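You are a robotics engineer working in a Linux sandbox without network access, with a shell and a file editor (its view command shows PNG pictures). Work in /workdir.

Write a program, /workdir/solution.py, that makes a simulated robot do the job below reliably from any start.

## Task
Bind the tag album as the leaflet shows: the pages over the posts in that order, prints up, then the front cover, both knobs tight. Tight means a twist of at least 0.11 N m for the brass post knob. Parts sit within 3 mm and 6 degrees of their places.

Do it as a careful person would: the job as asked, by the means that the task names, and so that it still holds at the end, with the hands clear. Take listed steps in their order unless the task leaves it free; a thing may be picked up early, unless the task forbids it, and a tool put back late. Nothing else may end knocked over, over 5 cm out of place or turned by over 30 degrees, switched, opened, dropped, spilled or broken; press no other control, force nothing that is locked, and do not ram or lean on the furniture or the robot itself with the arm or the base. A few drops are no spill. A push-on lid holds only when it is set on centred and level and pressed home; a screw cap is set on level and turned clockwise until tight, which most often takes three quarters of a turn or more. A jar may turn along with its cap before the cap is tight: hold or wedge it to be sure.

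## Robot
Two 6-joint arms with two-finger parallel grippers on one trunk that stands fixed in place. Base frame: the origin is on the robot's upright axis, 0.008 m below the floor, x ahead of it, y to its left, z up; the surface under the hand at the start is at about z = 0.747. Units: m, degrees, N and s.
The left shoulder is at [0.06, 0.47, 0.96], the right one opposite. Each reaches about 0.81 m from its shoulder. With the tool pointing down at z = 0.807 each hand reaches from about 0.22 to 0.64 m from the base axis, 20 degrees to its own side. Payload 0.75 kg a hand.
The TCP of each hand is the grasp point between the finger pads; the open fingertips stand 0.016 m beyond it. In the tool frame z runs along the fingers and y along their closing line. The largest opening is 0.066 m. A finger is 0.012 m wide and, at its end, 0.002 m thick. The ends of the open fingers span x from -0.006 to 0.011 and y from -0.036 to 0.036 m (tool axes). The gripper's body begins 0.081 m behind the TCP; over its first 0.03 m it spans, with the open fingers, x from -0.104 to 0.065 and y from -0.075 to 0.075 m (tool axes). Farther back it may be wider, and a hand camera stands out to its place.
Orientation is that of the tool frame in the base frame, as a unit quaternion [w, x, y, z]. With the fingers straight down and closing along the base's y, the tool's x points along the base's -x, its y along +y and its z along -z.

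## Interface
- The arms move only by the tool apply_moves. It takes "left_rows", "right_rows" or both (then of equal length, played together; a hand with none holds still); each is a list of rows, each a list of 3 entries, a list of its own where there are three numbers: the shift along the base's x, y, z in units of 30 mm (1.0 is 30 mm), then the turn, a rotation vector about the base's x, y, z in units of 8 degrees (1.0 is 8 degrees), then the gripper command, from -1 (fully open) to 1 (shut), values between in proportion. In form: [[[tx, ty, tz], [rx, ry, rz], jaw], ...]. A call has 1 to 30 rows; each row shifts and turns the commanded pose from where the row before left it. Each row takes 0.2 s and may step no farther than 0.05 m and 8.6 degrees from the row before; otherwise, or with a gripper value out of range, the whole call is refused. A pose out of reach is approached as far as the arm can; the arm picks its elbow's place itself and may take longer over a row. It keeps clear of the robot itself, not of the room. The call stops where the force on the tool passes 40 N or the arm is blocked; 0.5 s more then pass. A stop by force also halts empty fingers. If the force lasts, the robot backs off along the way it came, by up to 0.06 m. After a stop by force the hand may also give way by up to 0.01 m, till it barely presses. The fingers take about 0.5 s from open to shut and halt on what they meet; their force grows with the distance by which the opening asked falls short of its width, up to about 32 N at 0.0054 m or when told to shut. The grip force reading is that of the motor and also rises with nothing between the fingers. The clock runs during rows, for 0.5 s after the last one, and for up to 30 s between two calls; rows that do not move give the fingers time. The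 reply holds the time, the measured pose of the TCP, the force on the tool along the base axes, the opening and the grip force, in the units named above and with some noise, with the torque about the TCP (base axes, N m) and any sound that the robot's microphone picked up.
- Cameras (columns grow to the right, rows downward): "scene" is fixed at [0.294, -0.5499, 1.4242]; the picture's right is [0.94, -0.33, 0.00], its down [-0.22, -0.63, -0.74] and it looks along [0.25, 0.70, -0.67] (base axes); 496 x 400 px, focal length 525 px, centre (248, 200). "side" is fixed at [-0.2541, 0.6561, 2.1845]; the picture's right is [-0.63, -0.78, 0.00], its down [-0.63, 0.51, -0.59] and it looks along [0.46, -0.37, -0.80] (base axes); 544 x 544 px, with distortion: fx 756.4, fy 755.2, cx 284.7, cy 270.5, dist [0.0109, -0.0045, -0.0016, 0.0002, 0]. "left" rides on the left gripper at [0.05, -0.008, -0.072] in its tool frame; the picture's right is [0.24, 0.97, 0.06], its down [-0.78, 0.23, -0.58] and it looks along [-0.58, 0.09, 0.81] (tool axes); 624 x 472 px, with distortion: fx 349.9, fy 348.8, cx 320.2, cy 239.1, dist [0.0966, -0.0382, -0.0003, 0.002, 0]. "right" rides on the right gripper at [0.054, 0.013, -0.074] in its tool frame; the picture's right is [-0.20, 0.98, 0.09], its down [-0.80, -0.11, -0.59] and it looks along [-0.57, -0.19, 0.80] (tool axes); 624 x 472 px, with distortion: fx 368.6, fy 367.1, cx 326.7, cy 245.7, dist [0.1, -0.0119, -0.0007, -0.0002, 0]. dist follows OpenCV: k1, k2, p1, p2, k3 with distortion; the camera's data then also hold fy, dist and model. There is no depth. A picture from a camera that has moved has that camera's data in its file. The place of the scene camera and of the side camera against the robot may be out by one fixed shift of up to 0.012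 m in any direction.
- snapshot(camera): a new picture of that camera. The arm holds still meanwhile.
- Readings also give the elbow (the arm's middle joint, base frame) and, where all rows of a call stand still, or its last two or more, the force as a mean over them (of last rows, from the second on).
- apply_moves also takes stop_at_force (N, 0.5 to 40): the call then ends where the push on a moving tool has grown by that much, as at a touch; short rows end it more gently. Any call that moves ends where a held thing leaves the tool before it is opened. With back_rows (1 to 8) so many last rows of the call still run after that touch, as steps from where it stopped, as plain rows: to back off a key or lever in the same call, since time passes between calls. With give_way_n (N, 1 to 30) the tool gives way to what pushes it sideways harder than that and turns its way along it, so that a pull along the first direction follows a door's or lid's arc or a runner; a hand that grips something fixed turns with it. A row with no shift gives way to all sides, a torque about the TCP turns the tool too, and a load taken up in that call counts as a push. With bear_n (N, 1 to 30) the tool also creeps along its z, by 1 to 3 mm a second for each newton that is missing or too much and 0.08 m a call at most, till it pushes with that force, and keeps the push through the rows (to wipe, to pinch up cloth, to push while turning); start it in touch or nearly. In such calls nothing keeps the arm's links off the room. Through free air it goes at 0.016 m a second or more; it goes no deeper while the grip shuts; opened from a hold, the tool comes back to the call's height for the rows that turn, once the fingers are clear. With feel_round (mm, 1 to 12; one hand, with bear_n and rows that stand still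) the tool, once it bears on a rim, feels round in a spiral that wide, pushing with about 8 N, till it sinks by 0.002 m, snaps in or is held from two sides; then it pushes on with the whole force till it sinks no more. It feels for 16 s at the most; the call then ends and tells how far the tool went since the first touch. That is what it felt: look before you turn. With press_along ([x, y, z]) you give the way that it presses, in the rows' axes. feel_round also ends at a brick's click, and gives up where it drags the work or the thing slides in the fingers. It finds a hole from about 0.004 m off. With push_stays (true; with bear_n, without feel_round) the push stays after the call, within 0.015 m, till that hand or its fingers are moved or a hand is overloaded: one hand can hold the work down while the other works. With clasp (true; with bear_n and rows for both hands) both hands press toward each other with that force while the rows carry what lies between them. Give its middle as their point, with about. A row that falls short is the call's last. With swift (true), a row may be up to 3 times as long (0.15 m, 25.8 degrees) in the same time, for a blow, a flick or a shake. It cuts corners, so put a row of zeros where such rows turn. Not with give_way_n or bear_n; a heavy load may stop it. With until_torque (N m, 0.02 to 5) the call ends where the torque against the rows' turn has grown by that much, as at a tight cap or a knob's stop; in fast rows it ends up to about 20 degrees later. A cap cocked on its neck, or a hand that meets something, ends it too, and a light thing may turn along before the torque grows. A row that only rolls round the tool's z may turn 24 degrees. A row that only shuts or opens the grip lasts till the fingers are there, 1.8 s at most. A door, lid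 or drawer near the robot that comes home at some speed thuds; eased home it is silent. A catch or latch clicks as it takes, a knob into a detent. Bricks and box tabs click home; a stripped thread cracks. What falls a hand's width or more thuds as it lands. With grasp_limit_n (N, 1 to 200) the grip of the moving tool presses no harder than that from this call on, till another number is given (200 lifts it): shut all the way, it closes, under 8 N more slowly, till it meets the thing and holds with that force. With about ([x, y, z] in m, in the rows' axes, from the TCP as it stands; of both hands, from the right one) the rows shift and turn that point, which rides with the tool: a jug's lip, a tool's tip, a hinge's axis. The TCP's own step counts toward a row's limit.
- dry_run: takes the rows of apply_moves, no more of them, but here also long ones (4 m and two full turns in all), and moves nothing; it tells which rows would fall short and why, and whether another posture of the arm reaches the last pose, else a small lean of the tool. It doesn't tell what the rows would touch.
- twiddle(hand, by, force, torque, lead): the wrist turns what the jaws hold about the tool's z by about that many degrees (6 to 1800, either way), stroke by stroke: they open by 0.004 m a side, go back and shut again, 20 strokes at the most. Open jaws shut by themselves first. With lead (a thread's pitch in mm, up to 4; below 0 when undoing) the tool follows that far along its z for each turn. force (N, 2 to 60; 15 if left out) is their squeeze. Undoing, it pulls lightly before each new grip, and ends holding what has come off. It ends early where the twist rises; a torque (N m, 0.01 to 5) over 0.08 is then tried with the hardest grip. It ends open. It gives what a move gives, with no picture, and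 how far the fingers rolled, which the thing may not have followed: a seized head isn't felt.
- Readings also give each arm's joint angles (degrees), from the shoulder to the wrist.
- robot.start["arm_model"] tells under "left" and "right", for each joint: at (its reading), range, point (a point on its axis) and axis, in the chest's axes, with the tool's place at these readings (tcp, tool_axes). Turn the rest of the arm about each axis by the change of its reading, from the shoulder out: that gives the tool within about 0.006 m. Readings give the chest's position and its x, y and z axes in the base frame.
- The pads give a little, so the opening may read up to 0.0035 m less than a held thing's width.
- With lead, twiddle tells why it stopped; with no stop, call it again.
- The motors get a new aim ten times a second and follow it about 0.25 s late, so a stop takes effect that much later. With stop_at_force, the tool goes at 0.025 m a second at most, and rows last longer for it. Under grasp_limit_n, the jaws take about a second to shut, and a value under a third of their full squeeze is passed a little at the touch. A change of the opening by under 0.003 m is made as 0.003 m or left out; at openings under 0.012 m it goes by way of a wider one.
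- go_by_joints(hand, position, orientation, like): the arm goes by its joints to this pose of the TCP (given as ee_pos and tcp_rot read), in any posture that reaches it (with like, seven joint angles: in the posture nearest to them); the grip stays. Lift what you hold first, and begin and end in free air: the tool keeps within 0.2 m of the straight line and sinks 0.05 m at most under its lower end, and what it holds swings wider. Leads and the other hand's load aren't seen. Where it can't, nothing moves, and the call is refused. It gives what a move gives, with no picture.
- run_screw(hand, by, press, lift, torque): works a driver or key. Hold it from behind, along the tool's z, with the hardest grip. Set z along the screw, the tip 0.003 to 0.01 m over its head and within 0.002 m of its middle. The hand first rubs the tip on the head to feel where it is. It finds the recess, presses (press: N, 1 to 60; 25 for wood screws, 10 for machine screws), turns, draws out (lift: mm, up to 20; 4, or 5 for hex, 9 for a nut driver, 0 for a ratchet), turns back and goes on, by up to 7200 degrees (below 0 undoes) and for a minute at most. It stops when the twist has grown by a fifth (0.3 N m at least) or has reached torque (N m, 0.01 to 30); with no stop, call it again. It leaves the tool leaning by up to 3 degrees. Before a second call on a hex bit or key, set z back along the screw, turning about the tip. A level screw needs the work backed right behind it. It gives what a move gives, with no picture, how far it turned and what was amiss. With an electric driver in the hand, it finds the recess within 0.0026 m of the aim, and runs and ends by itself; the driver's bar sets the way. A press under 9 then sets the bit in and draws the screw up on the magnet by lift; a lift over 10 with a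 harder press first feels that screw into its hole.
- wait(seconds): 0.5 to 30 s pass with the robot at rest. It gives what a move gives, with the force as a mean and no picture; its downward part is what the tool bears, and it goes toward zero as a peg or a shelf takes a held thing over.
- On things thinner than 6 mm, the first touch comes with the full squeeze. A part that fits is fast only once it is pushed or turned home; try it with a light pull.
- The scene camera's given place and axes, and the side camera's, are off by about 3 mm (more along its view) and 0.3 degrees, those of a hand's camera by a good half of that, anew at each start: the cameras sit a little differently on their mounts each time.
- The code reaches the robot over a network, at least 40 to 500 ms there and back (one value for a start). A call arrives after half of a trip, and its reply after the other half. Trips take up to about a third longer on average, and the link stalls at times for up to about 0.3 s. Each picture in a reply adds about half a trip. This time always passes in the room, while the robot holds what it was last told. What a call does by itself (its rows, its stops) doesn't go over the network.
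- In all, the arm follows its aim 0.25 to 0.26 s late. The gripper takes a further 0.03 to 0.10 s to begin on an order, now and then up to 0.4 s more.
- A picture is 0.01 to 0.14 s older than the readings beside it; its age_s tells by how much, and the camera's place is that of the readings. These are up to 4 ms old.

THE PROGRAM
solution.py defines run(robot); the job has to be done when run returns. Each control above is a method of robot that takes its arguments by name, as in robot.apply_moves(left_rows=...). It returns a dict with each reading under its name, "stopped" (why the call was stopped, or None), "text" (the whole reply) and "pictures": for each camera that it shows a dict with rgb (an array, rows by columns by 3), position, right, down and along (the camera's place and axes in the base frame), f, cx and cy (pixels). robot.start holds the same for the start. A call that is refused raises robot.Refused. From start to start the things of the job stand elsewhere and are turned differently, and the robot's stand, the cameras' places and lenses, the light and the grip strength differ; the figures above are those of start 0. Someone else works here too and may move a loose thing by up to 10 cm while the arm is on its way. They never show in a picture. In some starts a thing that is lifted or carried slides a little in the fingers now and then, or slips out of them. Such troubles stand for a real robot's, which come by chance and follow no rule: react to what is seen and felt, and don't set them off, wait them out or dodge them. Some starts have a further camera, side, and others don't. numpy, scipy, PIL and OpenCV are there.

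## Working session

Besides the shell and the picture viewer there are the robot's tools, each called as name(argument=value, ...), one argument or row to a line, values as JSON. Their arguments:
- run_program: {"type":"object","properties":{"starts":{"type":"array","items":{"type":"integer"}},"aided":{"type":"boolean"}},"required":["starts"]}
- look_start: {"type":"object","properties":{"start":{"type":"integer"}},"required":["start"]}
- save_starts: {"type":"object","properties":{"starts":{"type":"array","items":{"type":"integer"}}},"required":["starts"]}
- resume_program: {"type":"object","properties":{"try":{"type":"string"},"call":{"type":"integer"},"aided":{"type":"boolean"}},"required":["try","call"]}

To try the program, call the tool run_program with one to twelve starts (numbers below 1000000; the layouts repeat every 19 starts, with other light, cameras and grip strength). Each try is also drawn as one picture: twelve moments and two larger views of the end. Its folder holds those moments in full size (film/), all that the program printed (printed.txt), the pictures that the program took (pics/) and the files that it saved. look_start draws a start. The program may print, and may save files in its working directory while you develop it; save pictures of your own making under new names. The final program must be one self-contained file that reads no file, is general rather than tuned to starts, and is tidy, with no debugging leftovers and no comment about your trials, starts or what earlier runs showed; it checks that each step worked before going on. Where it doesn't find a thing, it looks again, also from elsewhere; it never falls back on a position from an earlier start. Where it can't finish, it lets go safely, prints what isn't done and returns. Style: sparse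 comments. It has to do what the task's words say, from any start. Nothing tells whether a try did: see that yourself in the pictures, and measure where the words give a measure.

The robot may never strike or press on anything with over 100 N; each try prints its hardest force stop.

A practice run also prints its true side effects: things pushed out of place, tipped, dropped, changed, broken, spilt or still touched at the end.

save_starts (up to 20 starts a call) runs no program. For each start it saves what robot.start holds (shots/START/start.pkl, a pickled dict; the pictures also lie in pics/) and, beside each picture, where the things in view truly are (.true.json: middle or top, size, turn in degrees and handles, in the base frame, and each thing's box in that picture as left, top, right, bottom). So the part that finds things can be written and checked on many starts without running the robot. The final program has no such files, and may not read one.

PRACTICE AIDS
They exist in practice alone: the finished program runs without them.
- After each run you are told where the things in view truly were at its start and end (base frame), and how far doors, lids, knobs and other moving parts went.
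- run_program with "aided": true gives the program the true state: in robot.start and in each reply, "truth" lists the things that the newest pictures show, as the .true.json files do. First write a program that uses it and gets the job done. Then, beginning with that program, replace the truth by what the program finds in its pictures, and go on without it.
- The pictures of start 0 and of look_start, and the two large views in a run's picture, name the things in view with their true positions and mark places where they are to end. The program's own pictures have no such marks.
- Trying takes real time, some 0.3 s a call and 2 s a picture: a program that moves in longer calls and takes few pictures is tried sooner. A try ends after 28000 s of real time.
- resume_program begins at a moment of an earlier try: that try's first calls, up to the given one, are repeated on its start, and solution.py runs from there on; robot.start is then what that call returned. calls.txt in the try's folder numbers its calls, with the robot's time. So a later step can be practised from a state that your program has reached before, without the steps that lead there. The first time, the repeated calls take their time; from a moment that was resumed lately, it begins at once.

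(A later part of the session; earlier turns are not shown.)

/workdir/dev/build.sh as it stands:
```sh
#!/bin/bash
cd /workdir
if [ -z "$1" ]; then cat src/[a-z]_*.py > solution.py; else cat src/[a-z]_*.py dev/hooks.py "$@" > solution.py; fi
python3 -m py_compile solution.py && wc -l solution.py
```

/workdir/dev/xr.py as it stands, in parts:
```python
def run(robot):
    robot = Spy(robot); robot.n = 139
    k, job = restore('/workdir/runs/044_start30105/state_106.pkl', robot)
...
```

View /workdir/v/all_30119.png

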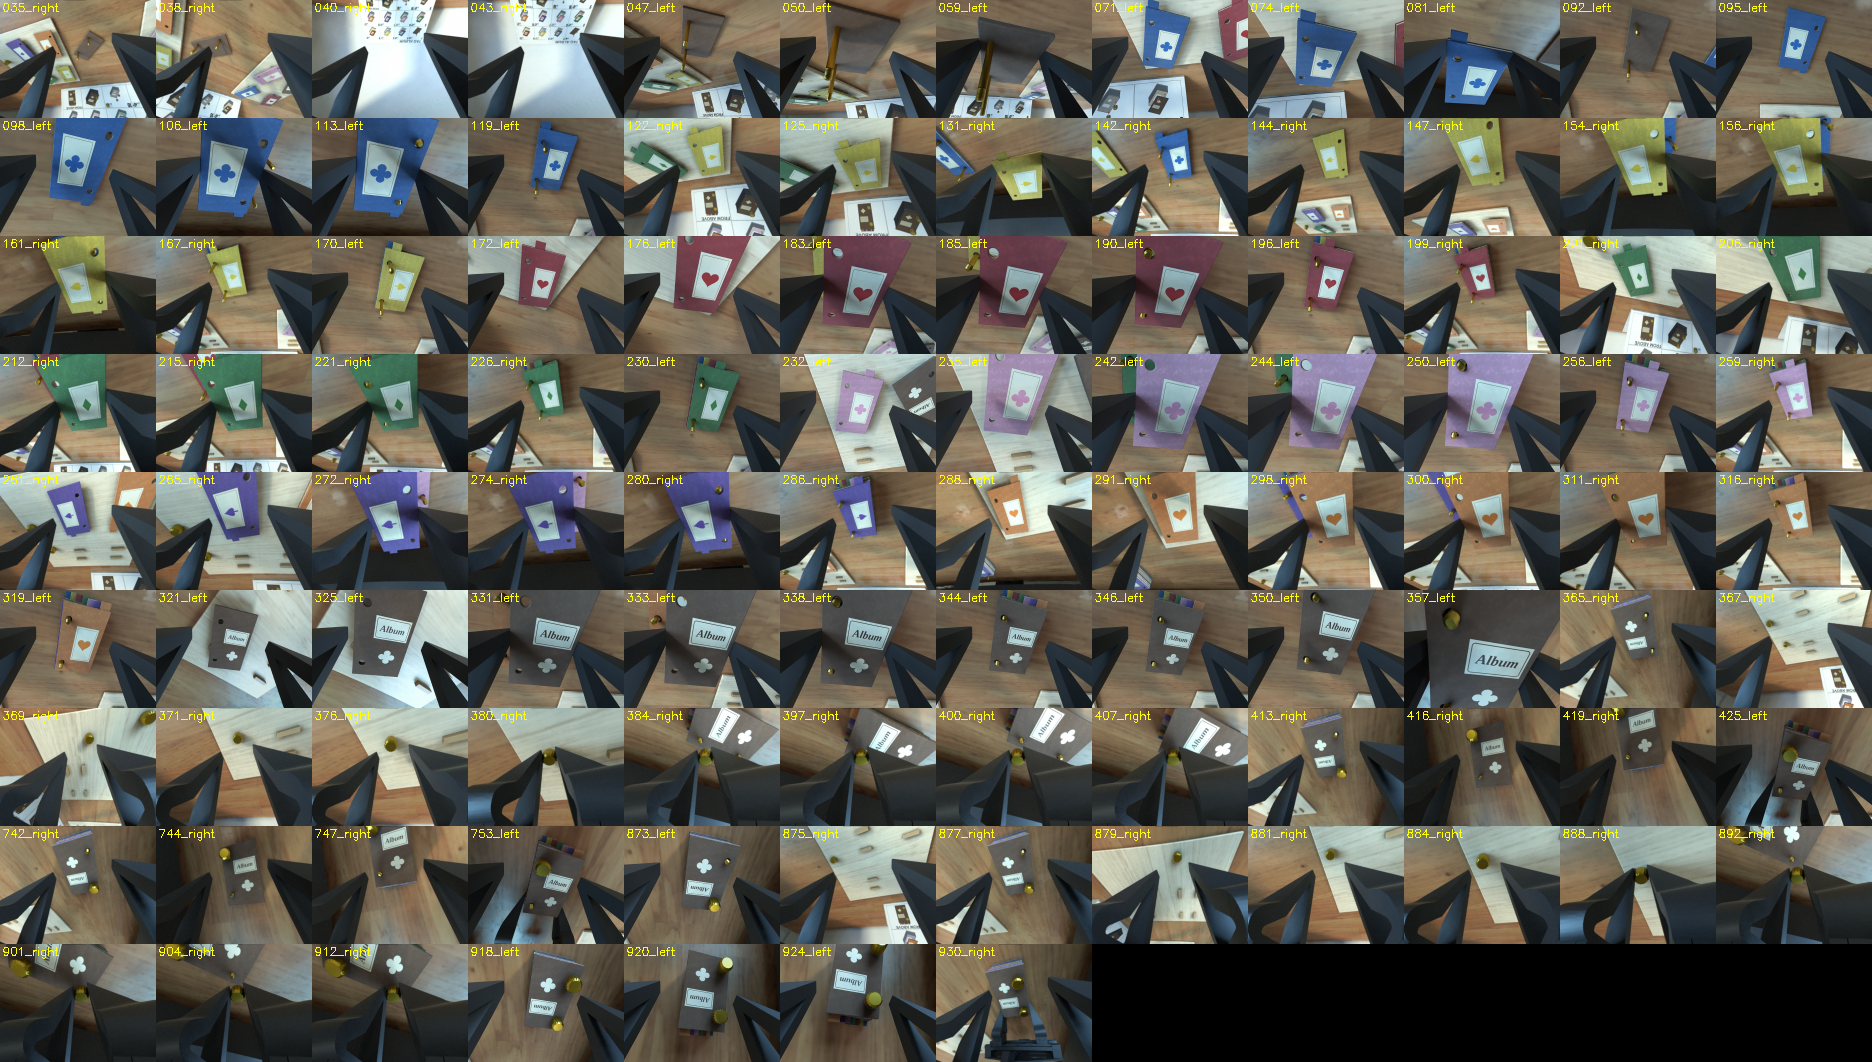

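View /workdir/v/leaflets.png

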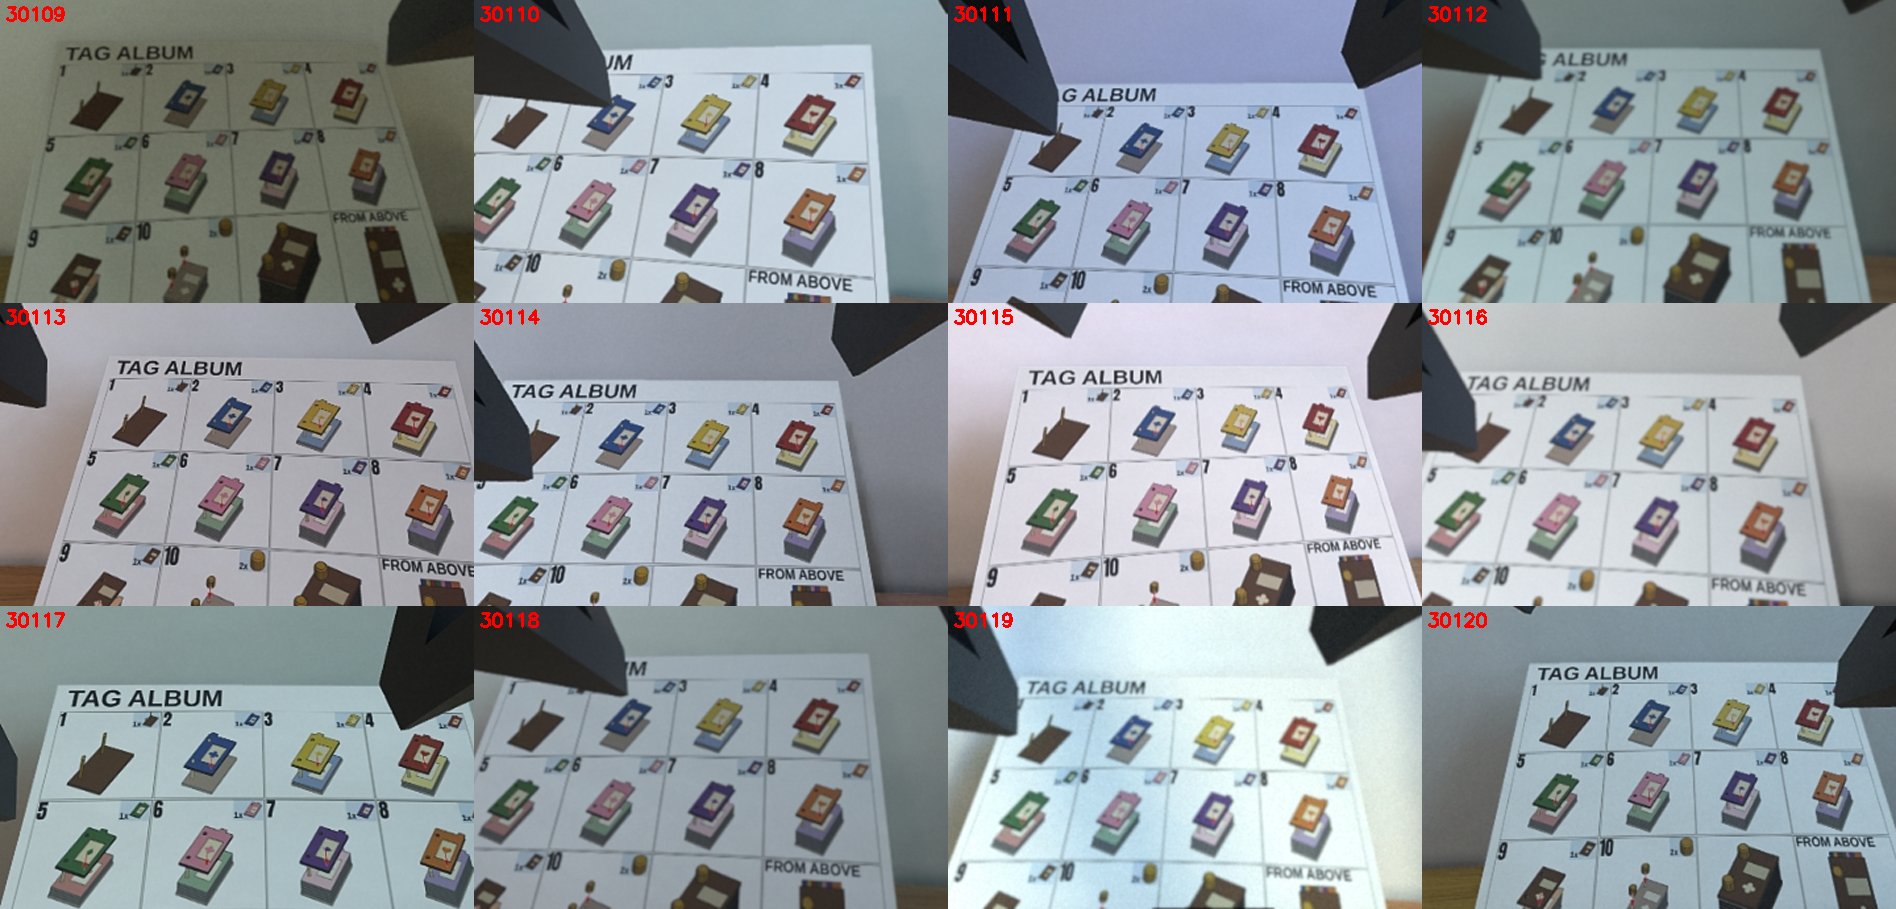

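View /workdir/v/all_30113.png

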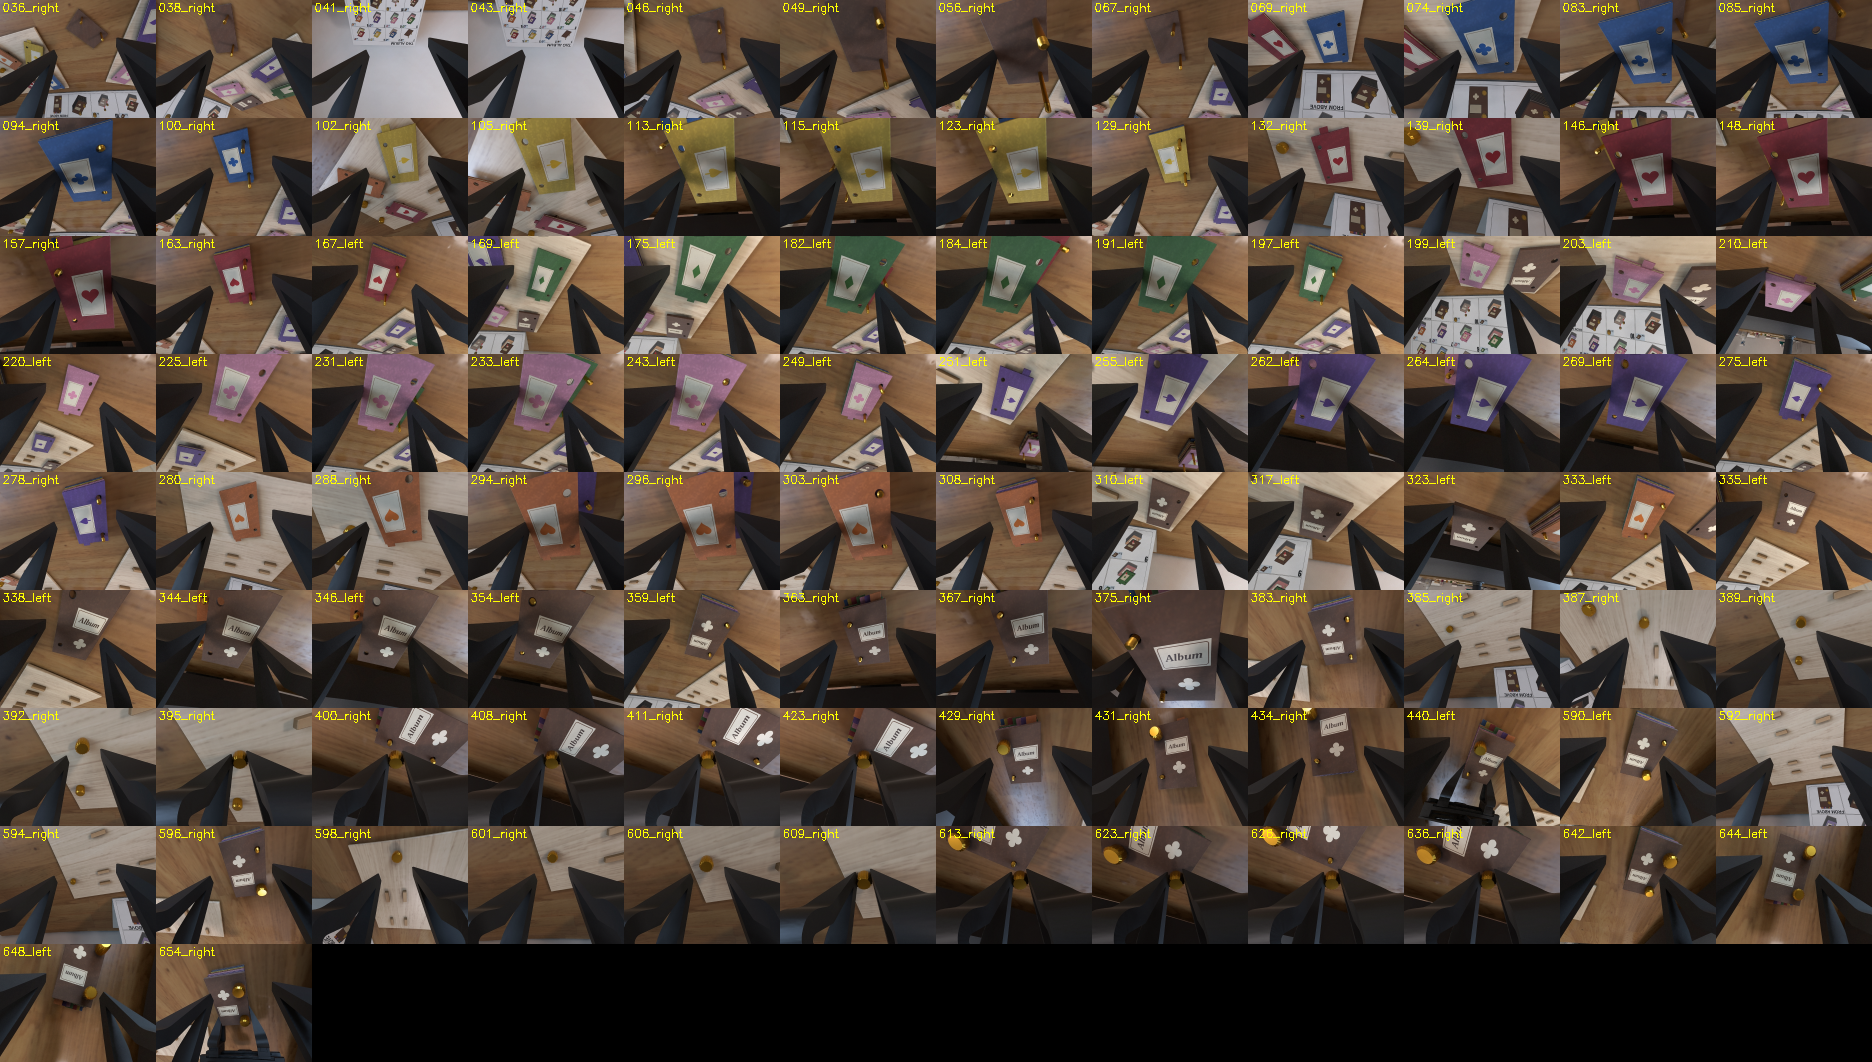

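View /workdir/v/all_30114.png

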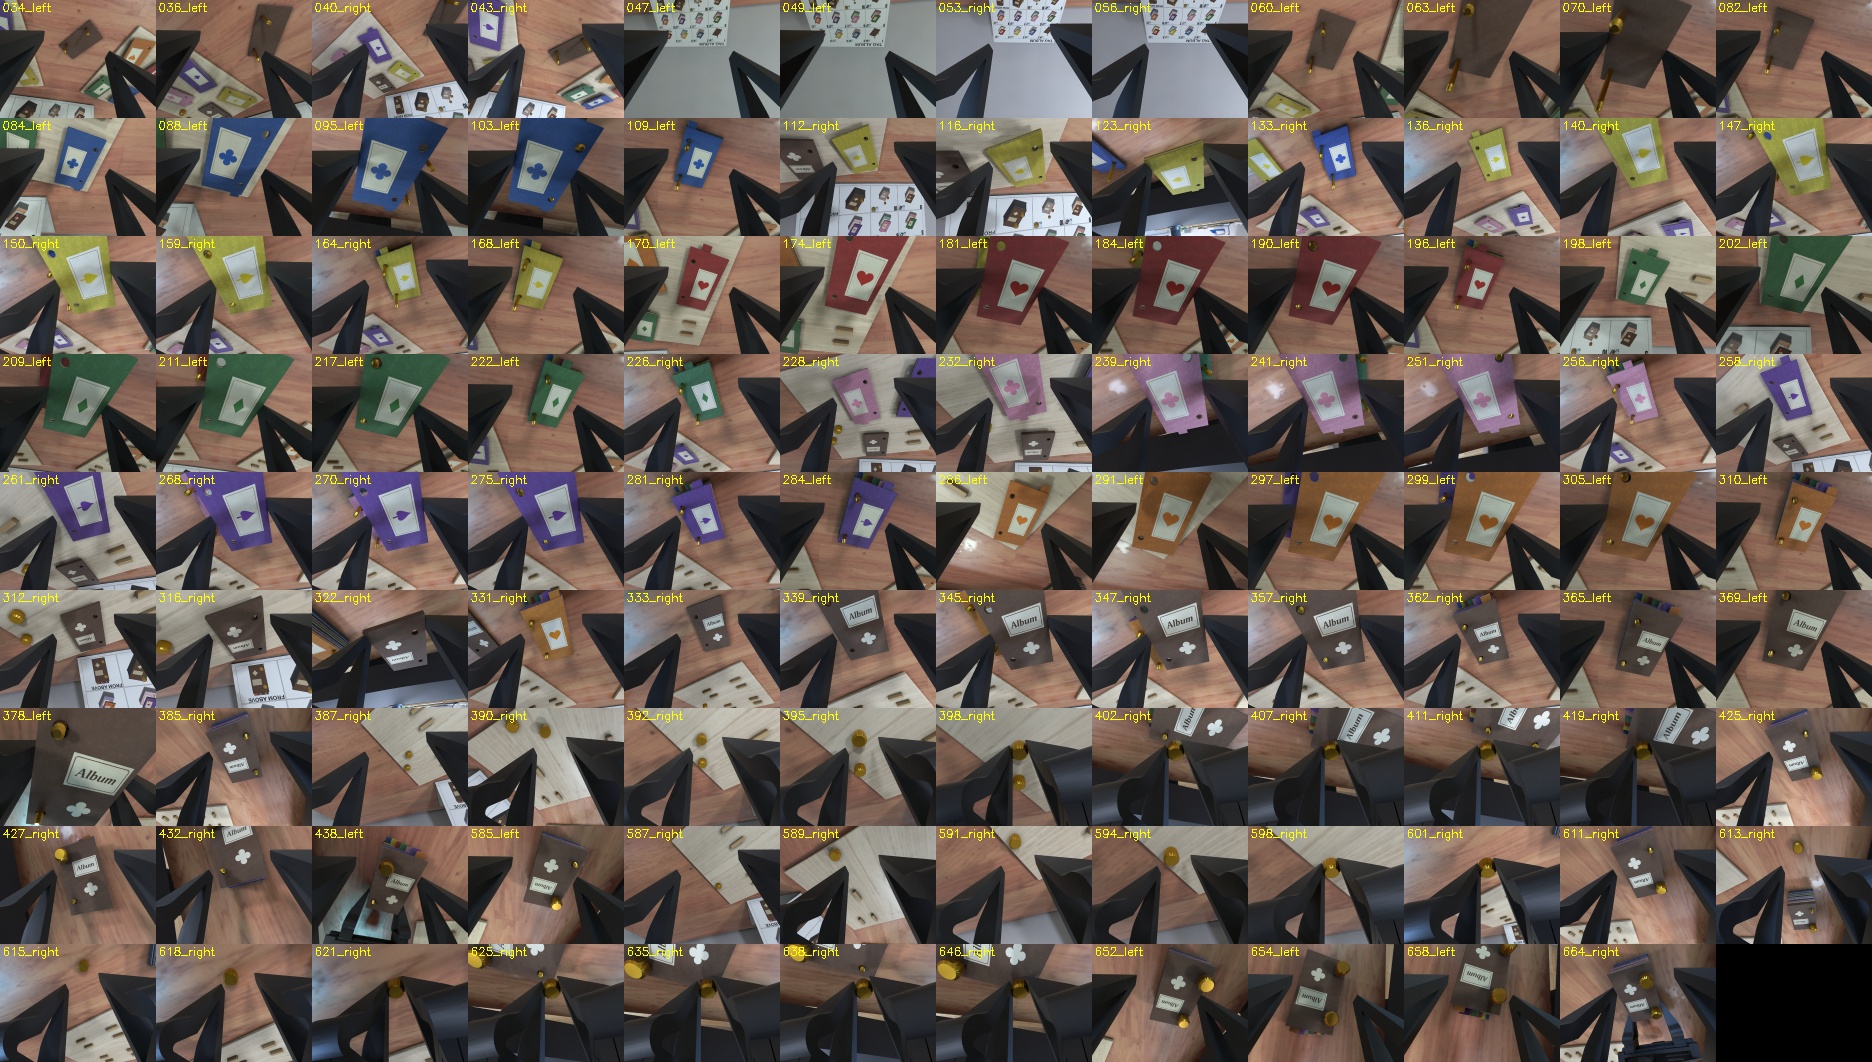

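View /workdir/v/all_30115.png

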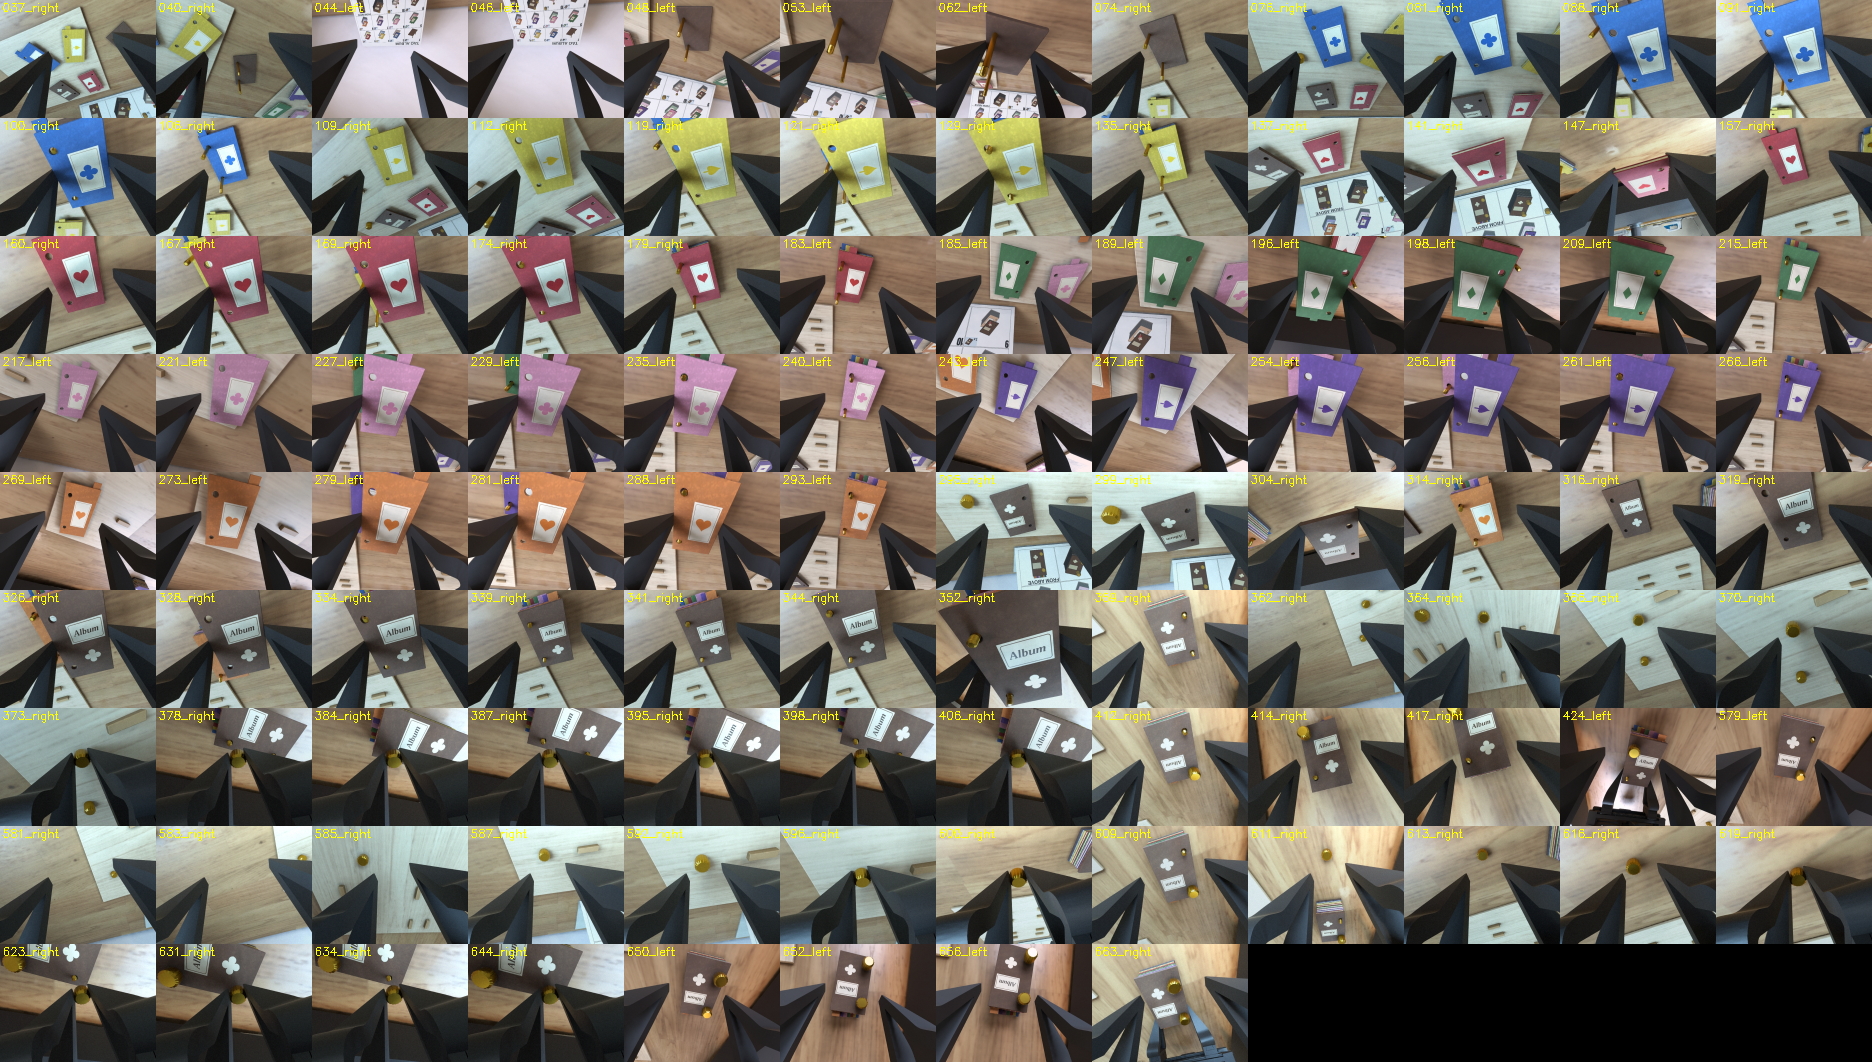

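View /workdir/v/all_30116.png

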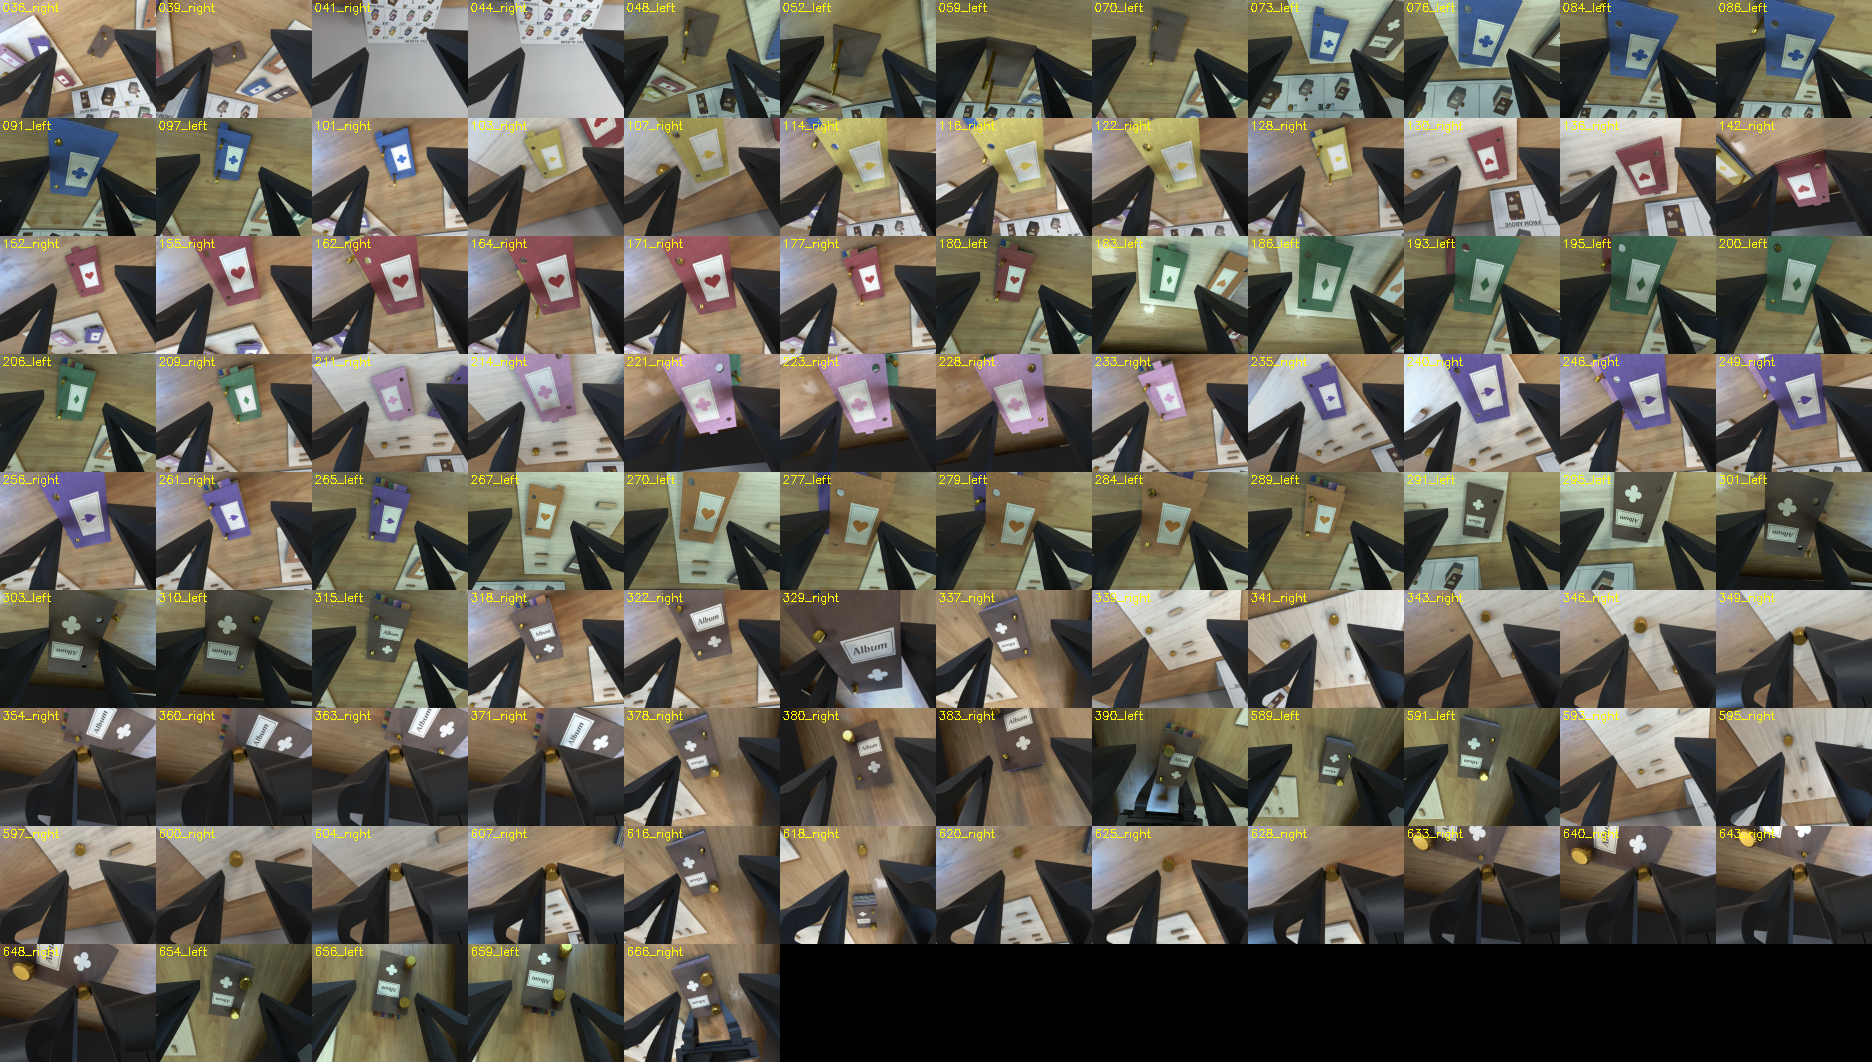

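View /workdir/v/all_30117.png

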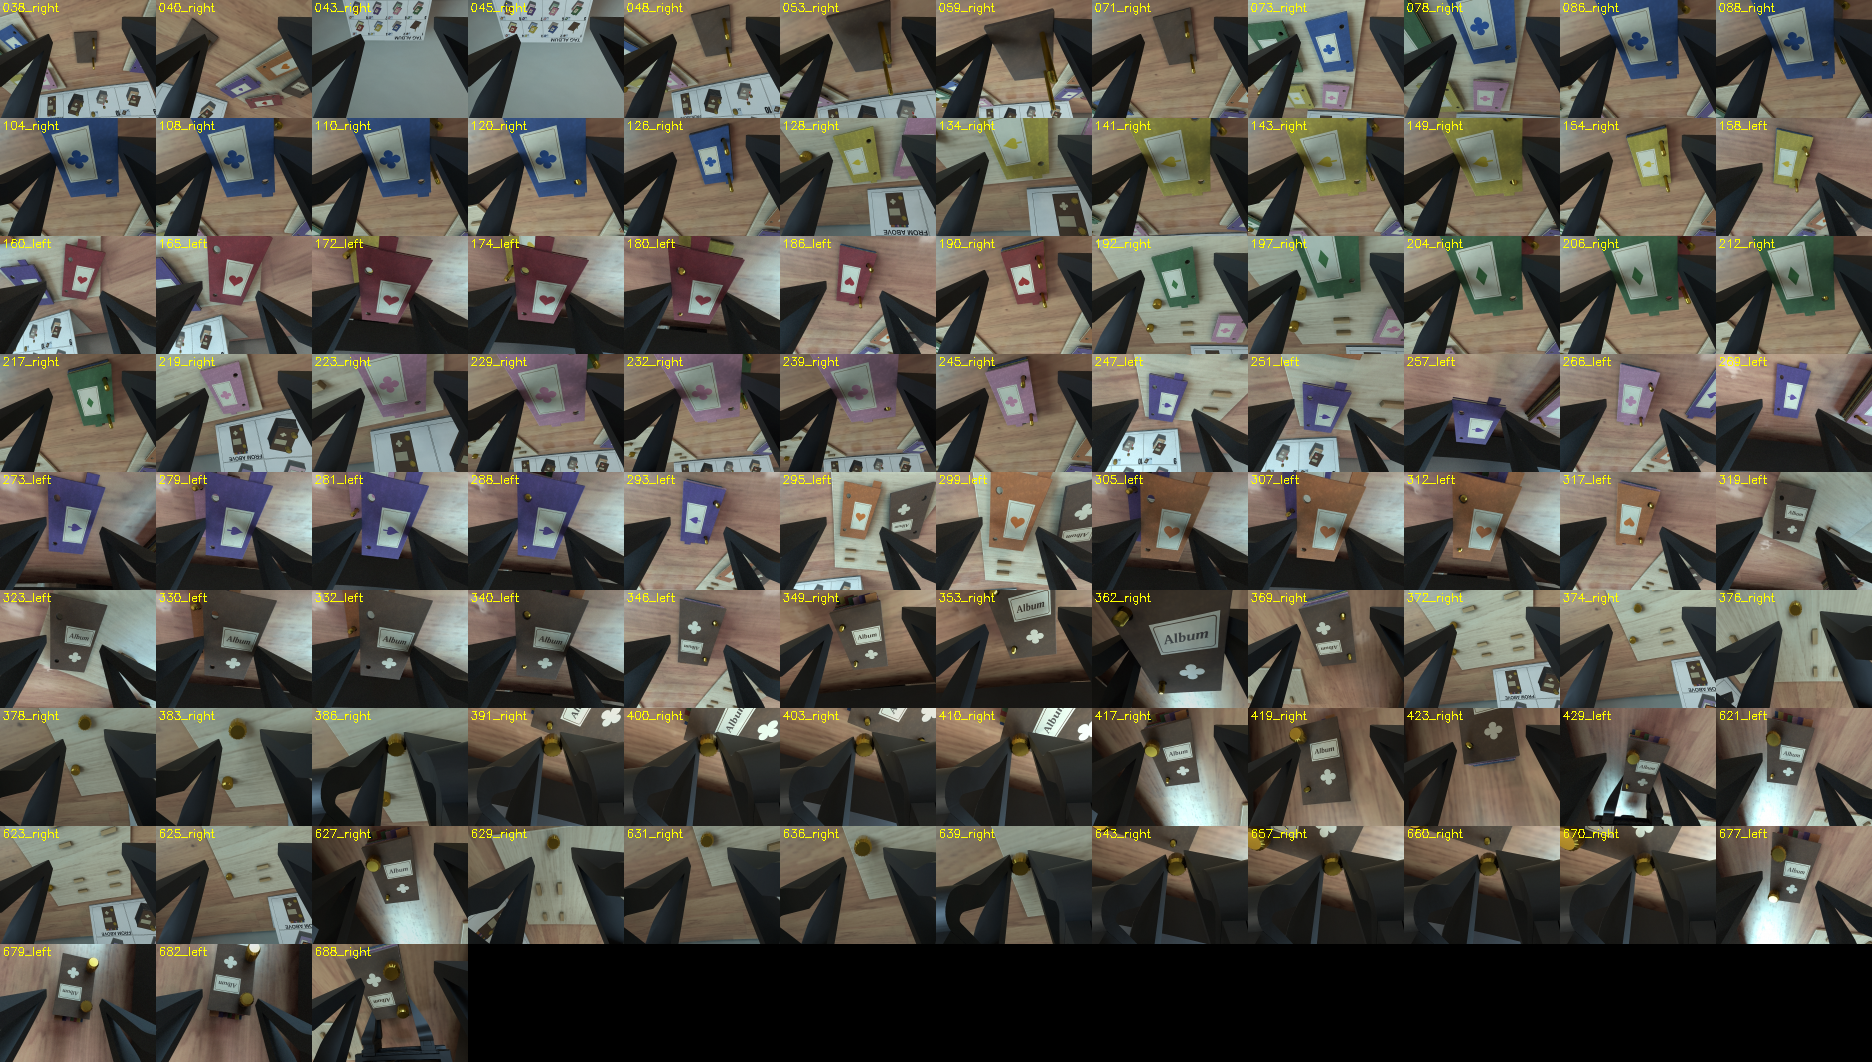

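View /workdir/v/all_30118.png

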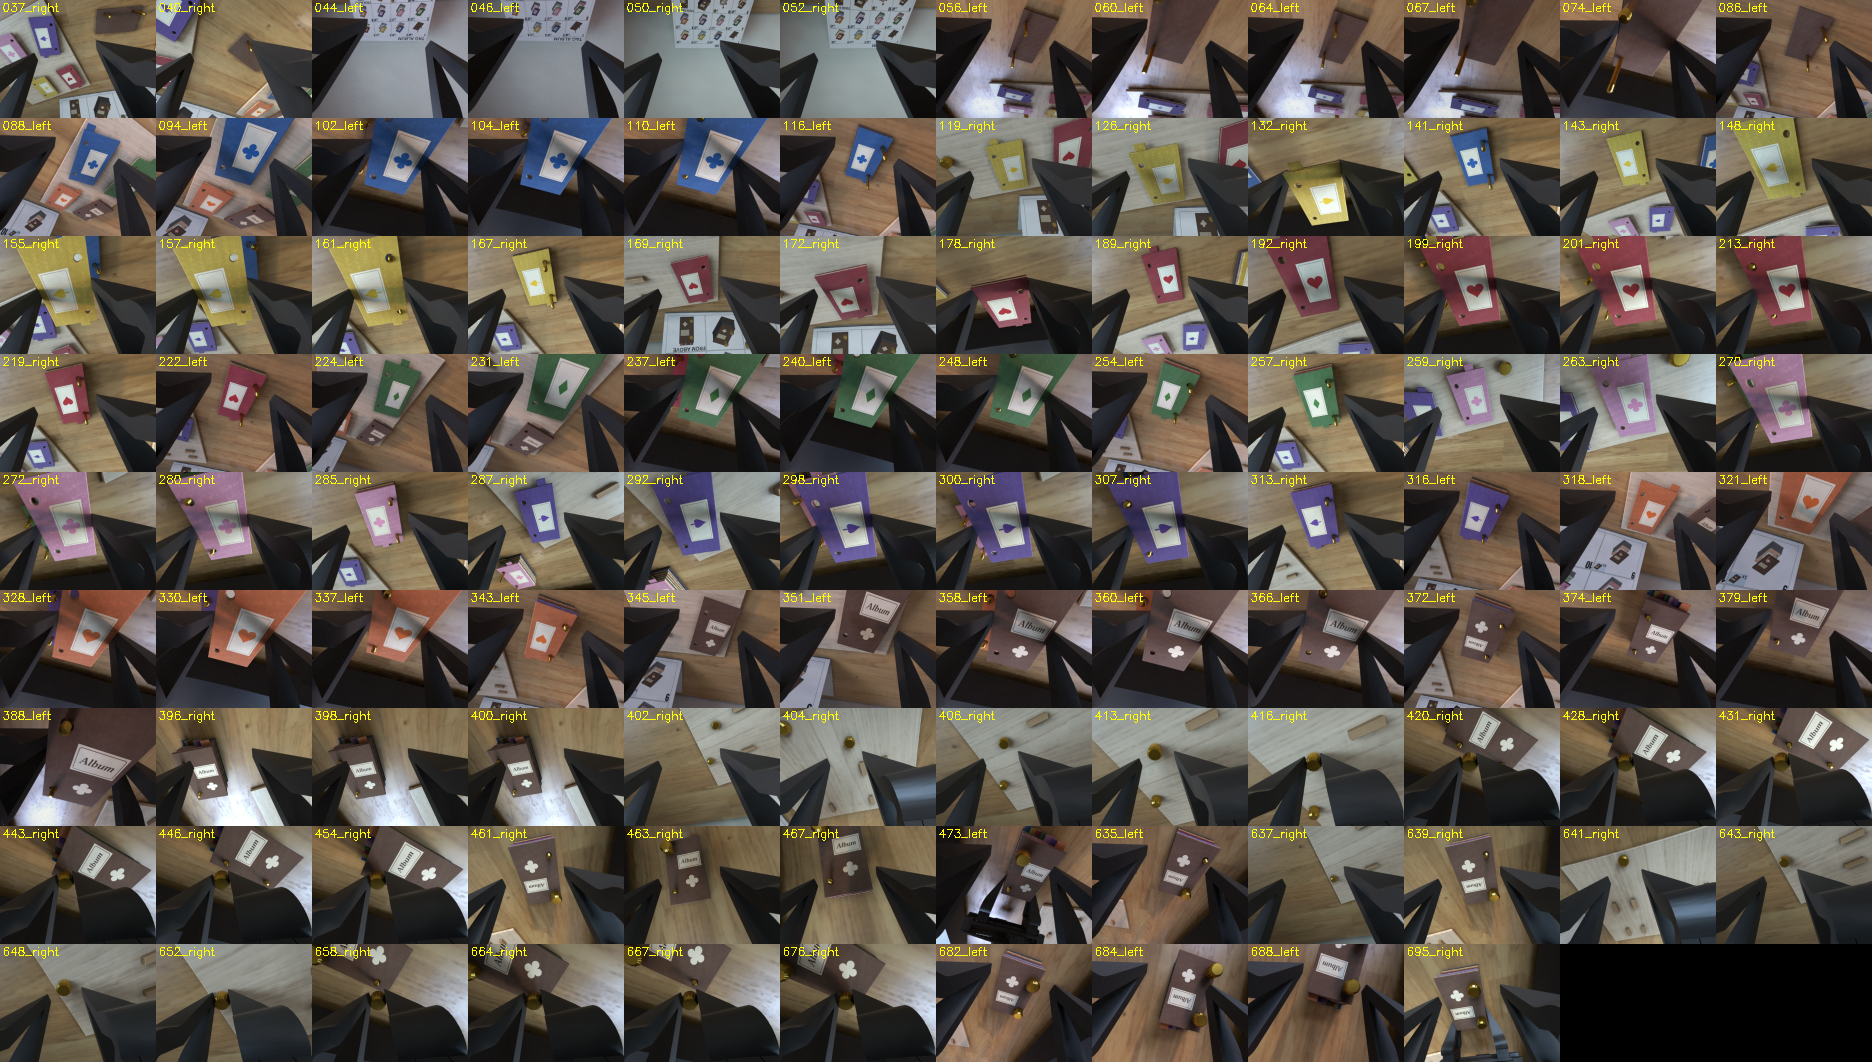

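```bash
cd /workdir; cat dev/kt.py dev/full.py dev/hooks.py dev/res.sh
```

```text
import sys,re,glob,numpy as np
lo=int(sys.argv[2]) if len(sys.argv)>2 else 0
for d in sorted(glob.glob(f'/workdir/runs/{sys.argv[1]}*')):
    print(d[14:]); R=[]
    for l in open(d+'/trace.txt'):
        n=re.search(r'call (\d+)',l) if l.startswith('==') else re.match(r'\s*(\d+)',l)
        if not n or int(n.group(1))<lo: continue
        if ' roll q6' in l: R.append([float(v) for v in re.findall(r'-?\d+\.?\d*',l.replace('q6',''))])
        elif ' twist ' in l:
            r=np.array(R); R=[]
            r=r[np.flatnonzero(r[:,-1]>.02)[-1]+1:] if (r[:,-1]>.02).any() else r
            print(n.group(1),'roll %d'%(r[-1,1]+150),'T',' '.join('%d'%round(100*t) for t in r[:,3]),'|',r[0,4:7].round(1),'d',(r[-1,4:7]-r[0,4:7]).round(1),'w %.1f'%(1000*r[:,-1].min()),'fz %.0f'%r[:,7].mean(),l.split('twist ')[1].split()[0])
        elif re.search('TROUBLE|holds|start (T|F)|^== 1[0-9]',l): print(l.strip()[:110])
TRIES = 6
def run(robot):
    drive(Job(Spy(robot)))


# ================================================================ development hooks
import pickle, time, traceback
np.set_printoptions(precision=2, suppress=True, linewidth=200)
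LOG = []; NOTES = []; TRACE = open('trace.txt', 'w')
U = slack(1, 1, 1, 1)
class Spy:
    def __init__(s, robot):
        s.robot, s.start, s.Refused, s.n, s.last, s.truth = robot, robot.start, robot.Refused, 0, robot.start, []
        globals()['SPY'] = s
    def __getattr__(s, name):
        def call(**kw):
            r = getattr(s.robot, name)(**kw); s.n += 1
            if 'clock' in r and 'left_ee_pos' in r: s.last = r
            s.reply = r
            if name == 'snapshot': s.truth = r.get('truth') or []
            if name != 'snapshot': LOG.append(dict(kind=name, n=s.n, r={a: b for a, b in r.items() if a != 'pictures'}))
            if r.get('stopped') or 'sound' in r.get('text', ''): say('!!', str(r.get('stopped'))[:90], [l[:60] for l in r['text'].split('\n') if 'sound' in l])
            return r
        return call
def note(*a):
    t = f'{SPY.n} ' + ' '.join(map(str, a)); NOTES.append(t); print(t, file=TRACE, flush=True)
def say(*a): print('  ', SPY.n, *a, file=TRACE, flush=True)
_look = Arm.look
def look(self, tag=None):
    v = _look(self)
    tag = tag or '/'.join([f.name for f in traceback.extract_stack() if f.name != 'wrapped'][-3:-1])
    pic = dict(self.robot.reply['pictures'][self.side]); pic['rgb'] = cv2.imencode('.png', pic['rgb'])[1]
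    LOG.append(dict(kind='pic', n=self.robot.n, side=self.side, cam=self.side, tag=f'{self.robot.n} {tag}', q=self.q.copy(), T=v.T.copy(), hand=self.at(), eye=self.eye(), hidden=np.packbits(v.hidden), pic=pic, truth=self.robot.reply.get('truth'), width=self.width, held=self.held if self.load else None, album=None if JOB is None or JOB.album.T is None else JOB.album.T.copy()))
    return v
Arm.look = look; JOB = None
Arm.__getstate__ = lambda s: {k: v for k, v in s.__dict__.items() if k != 'robot'}
View.__getstate__ = lambda s: {k: v for k, v in s.__dict__.items() if k not in ('img', 'brass', 'rgb')}
def save(): pickle.dump(LOG, open('log.pkl', 'wb'))
def true(name): return [t for t in SPY.truth if name in t['name']]
def tr(name): return [(t['centre'], t.get('yaw'), t.get('tilt')) for t in true(name)]
def key(part): return part.name.split()[1]
def after(cls, name, f):
    g = getattr(cls, name)
    def wrapped(self, *a, **k):
        n = SPY.n; r = g(self, *a, **k); f(self, r, SPY.n - n, *a, **k); return r
    setattr(cls, name, wrapped)
def P6(T): return f'{T[:3, 3] / MM} yaw {yaw_of(T) / DEG:.1f} tilt {tilt_of(T) / DEG:.1f}'
after(Arm, 'aim', lambda s, r, n, *a, **k: say('aim calls', n, r / [MM, MM, DEG]))
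after(Arm, 'swing', lambda s, r, n, point, z, *a, **k: say('swing miss %.1f' % ((r - z) / MM), 'z %.1f' % (r / MM), *a))
after(Arm, 'roll', lambda s, r, n, *a, **k: say('roll q6 %.0f lag %.2f T %.2f' % (s.winding() / DEG, (s.command - s.q)[5] * s.spin / DEG, s.torque), s.tips() / MM, SPY.last[s.side + '_wrist_force'][2], s.width))
after(Bench, 'spot', lambda s, r, n, part, view: say('spot', view.arm.side, part.name, r and P6(part.T), tr(key(part))))
after(Hands, 'in_hand', lambda s, r, n, arm, view: say('in_hand', r, arm.width, arm.held[:3, 3] / MM, 'up', arm.held[:2, 2] / DEG, P6(arm.load.T), tr(key(arm.load))))
after(Job, 'see_posts', lambda s, r, n, *a: say('posts calls', n, P6(s.album.T), BrassFit.last, tr('back')))
after(Job, 'run_down', lambda s, r, n, arm, *a: say('twist %.3f idle %.3f' % (r[0], np.median(arm.idle_torques)), arm.side[0], 'cover %.1f' % ((s.album.T[2, 3] + s.height()) / MM)))
after(Job, 'tighten', lambda s, r, n, arm, *a: note('twist %.3f' % r, arm.side[0], n, 'steps', SPY.last[arm.side + '_gripper_force']))
after(Job, 'set_on', lambda s, r, n, *a: say('depth %.1f' % (r / MM)))
after(BrassFit, '__init__', lambda s, *a, **k: setattr(BrassFit, 'last', (s.hits, round(float(s.share), 2))))
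_learn = Arm.learn
def learn(s, before, way):
    LOG.append(dict(kind='learn', n=SPY.n, side=s.side, q=s.q.copy(), before=before.copy(), way=way.copy(), command=s.command.copy(), lag=s.lag.copy())); _learn(s, before, way); LOG[-1]['after'] = s.command.copy()
Arm.learn = learn
def peek(s, r, n, arm, *a):
    if SPY.start.get('truth'):
        arm.look('peek'); say('peek', tr('knob'), tr('back'), tr('front'))
after(Job, 'tighten', peek)
_init = Trouble.__init__
def init(s, *a):
    _init(s, *a)
    if 'a pose is out' not in a[0] or not any(f.name == 'can' for f in traceback.extract_stack()): note('TROUBLE', a[0][:70], [f.name for f in traceback.extract_stack() if f.name != 'wrapped'][-4:-1])
Trouble.__init__ = init
class _P(pickle.Pickler):
    def persistent_id(s, o):
        for k in ('PAGE', 'FRONT', 'BACK', 'KNOB', 'Arm', 'Scene', 'Part', 'Job', 'Shape', 'Fit', 'View'):
            if o is globals().get(k, _P): return k
        if isinstance(o, Spy): return 'robot'
def keep(job, k):
    _P(open(f'state_{SPY.n}.pkl', 'wb')).dump((k, job))
def restore(path, robot):
    u = pickle.Unpickler(open(path, 'rb')); u.persistent_load = lambda k: robot if k == 'robot' else globals()[k]
    got = u.load(); k, job = got if isinstance(got, tuple) else (None, got)
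    for arm in job.arms:
        arm.robot = robot
        if len(arm.lag) == 15:
            arm.lag = np.r_[arm.lag, FRICTION]; P = np.diag(np.r_[np.zeros(15), 0.2 * FRICTION] ** 2); P[:15, :15] = arm.lag_cov; arm.lag_cov = P; arm.bracing = False
        arm.spin = -arm.sign; arm.__dict__.setdefault('resting', False); arm.__dict__.setdefault('idle_torques', [0.03])
    return k, job
def drive(job, first=0, last=99):
    globals()['JOB'] = job; marks = []
    try:
        for k, (name, *step) in enumerate(job.steps()):
            if first <= k <= last:
                keep(job, k); print(f'== {k} {name} call {SPY.n} clock {SPY.last["clock"]}', file=TRACE); marks.append(SPY.n)
                job.attempt(*step)
                if k == 0: note( 's %.3f' % job.scale)
                if k == 1: note(''.join(key(p)[:2] for p in job.pages))
        note('DONE')
    except Trouble as e:
        note('GAVE UP', e)
    finally:
        save(); TRACE.flush(); print('\n'.join(NOTES[:2] + NOTES[2:][-12:]))
#!/bin/bash
# res.sh RUN CALL [LAST] [CODE]: dev build that resumes from the last kept state before CALL
cd /workdir; R=$(ls -d runs/$1* | head -1)
S=$(ls $R | sed -n 's/^state_\([0-9]*\).pkl/\1/p' | sort -n | awk -v n=$2 '$1<=n' | tail -1)
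cat > dev/xr.py <<X
def run(robot):
    robot = Spy(robot); robot.n = $2
    k, job = restore('/workdir/$R/state_$S.pkl', robot)
    if $S != $2:
        for arm in job.arms: arm.read(robot.start); arm.lose_command()
        ([*job.pages, job.front] + [job.knob] * 3)[k - 2].lost = True; job.binder = None
    $4
    drive(job, k, ${3:-99})
X
dev/build.sh dev/xr.py
```

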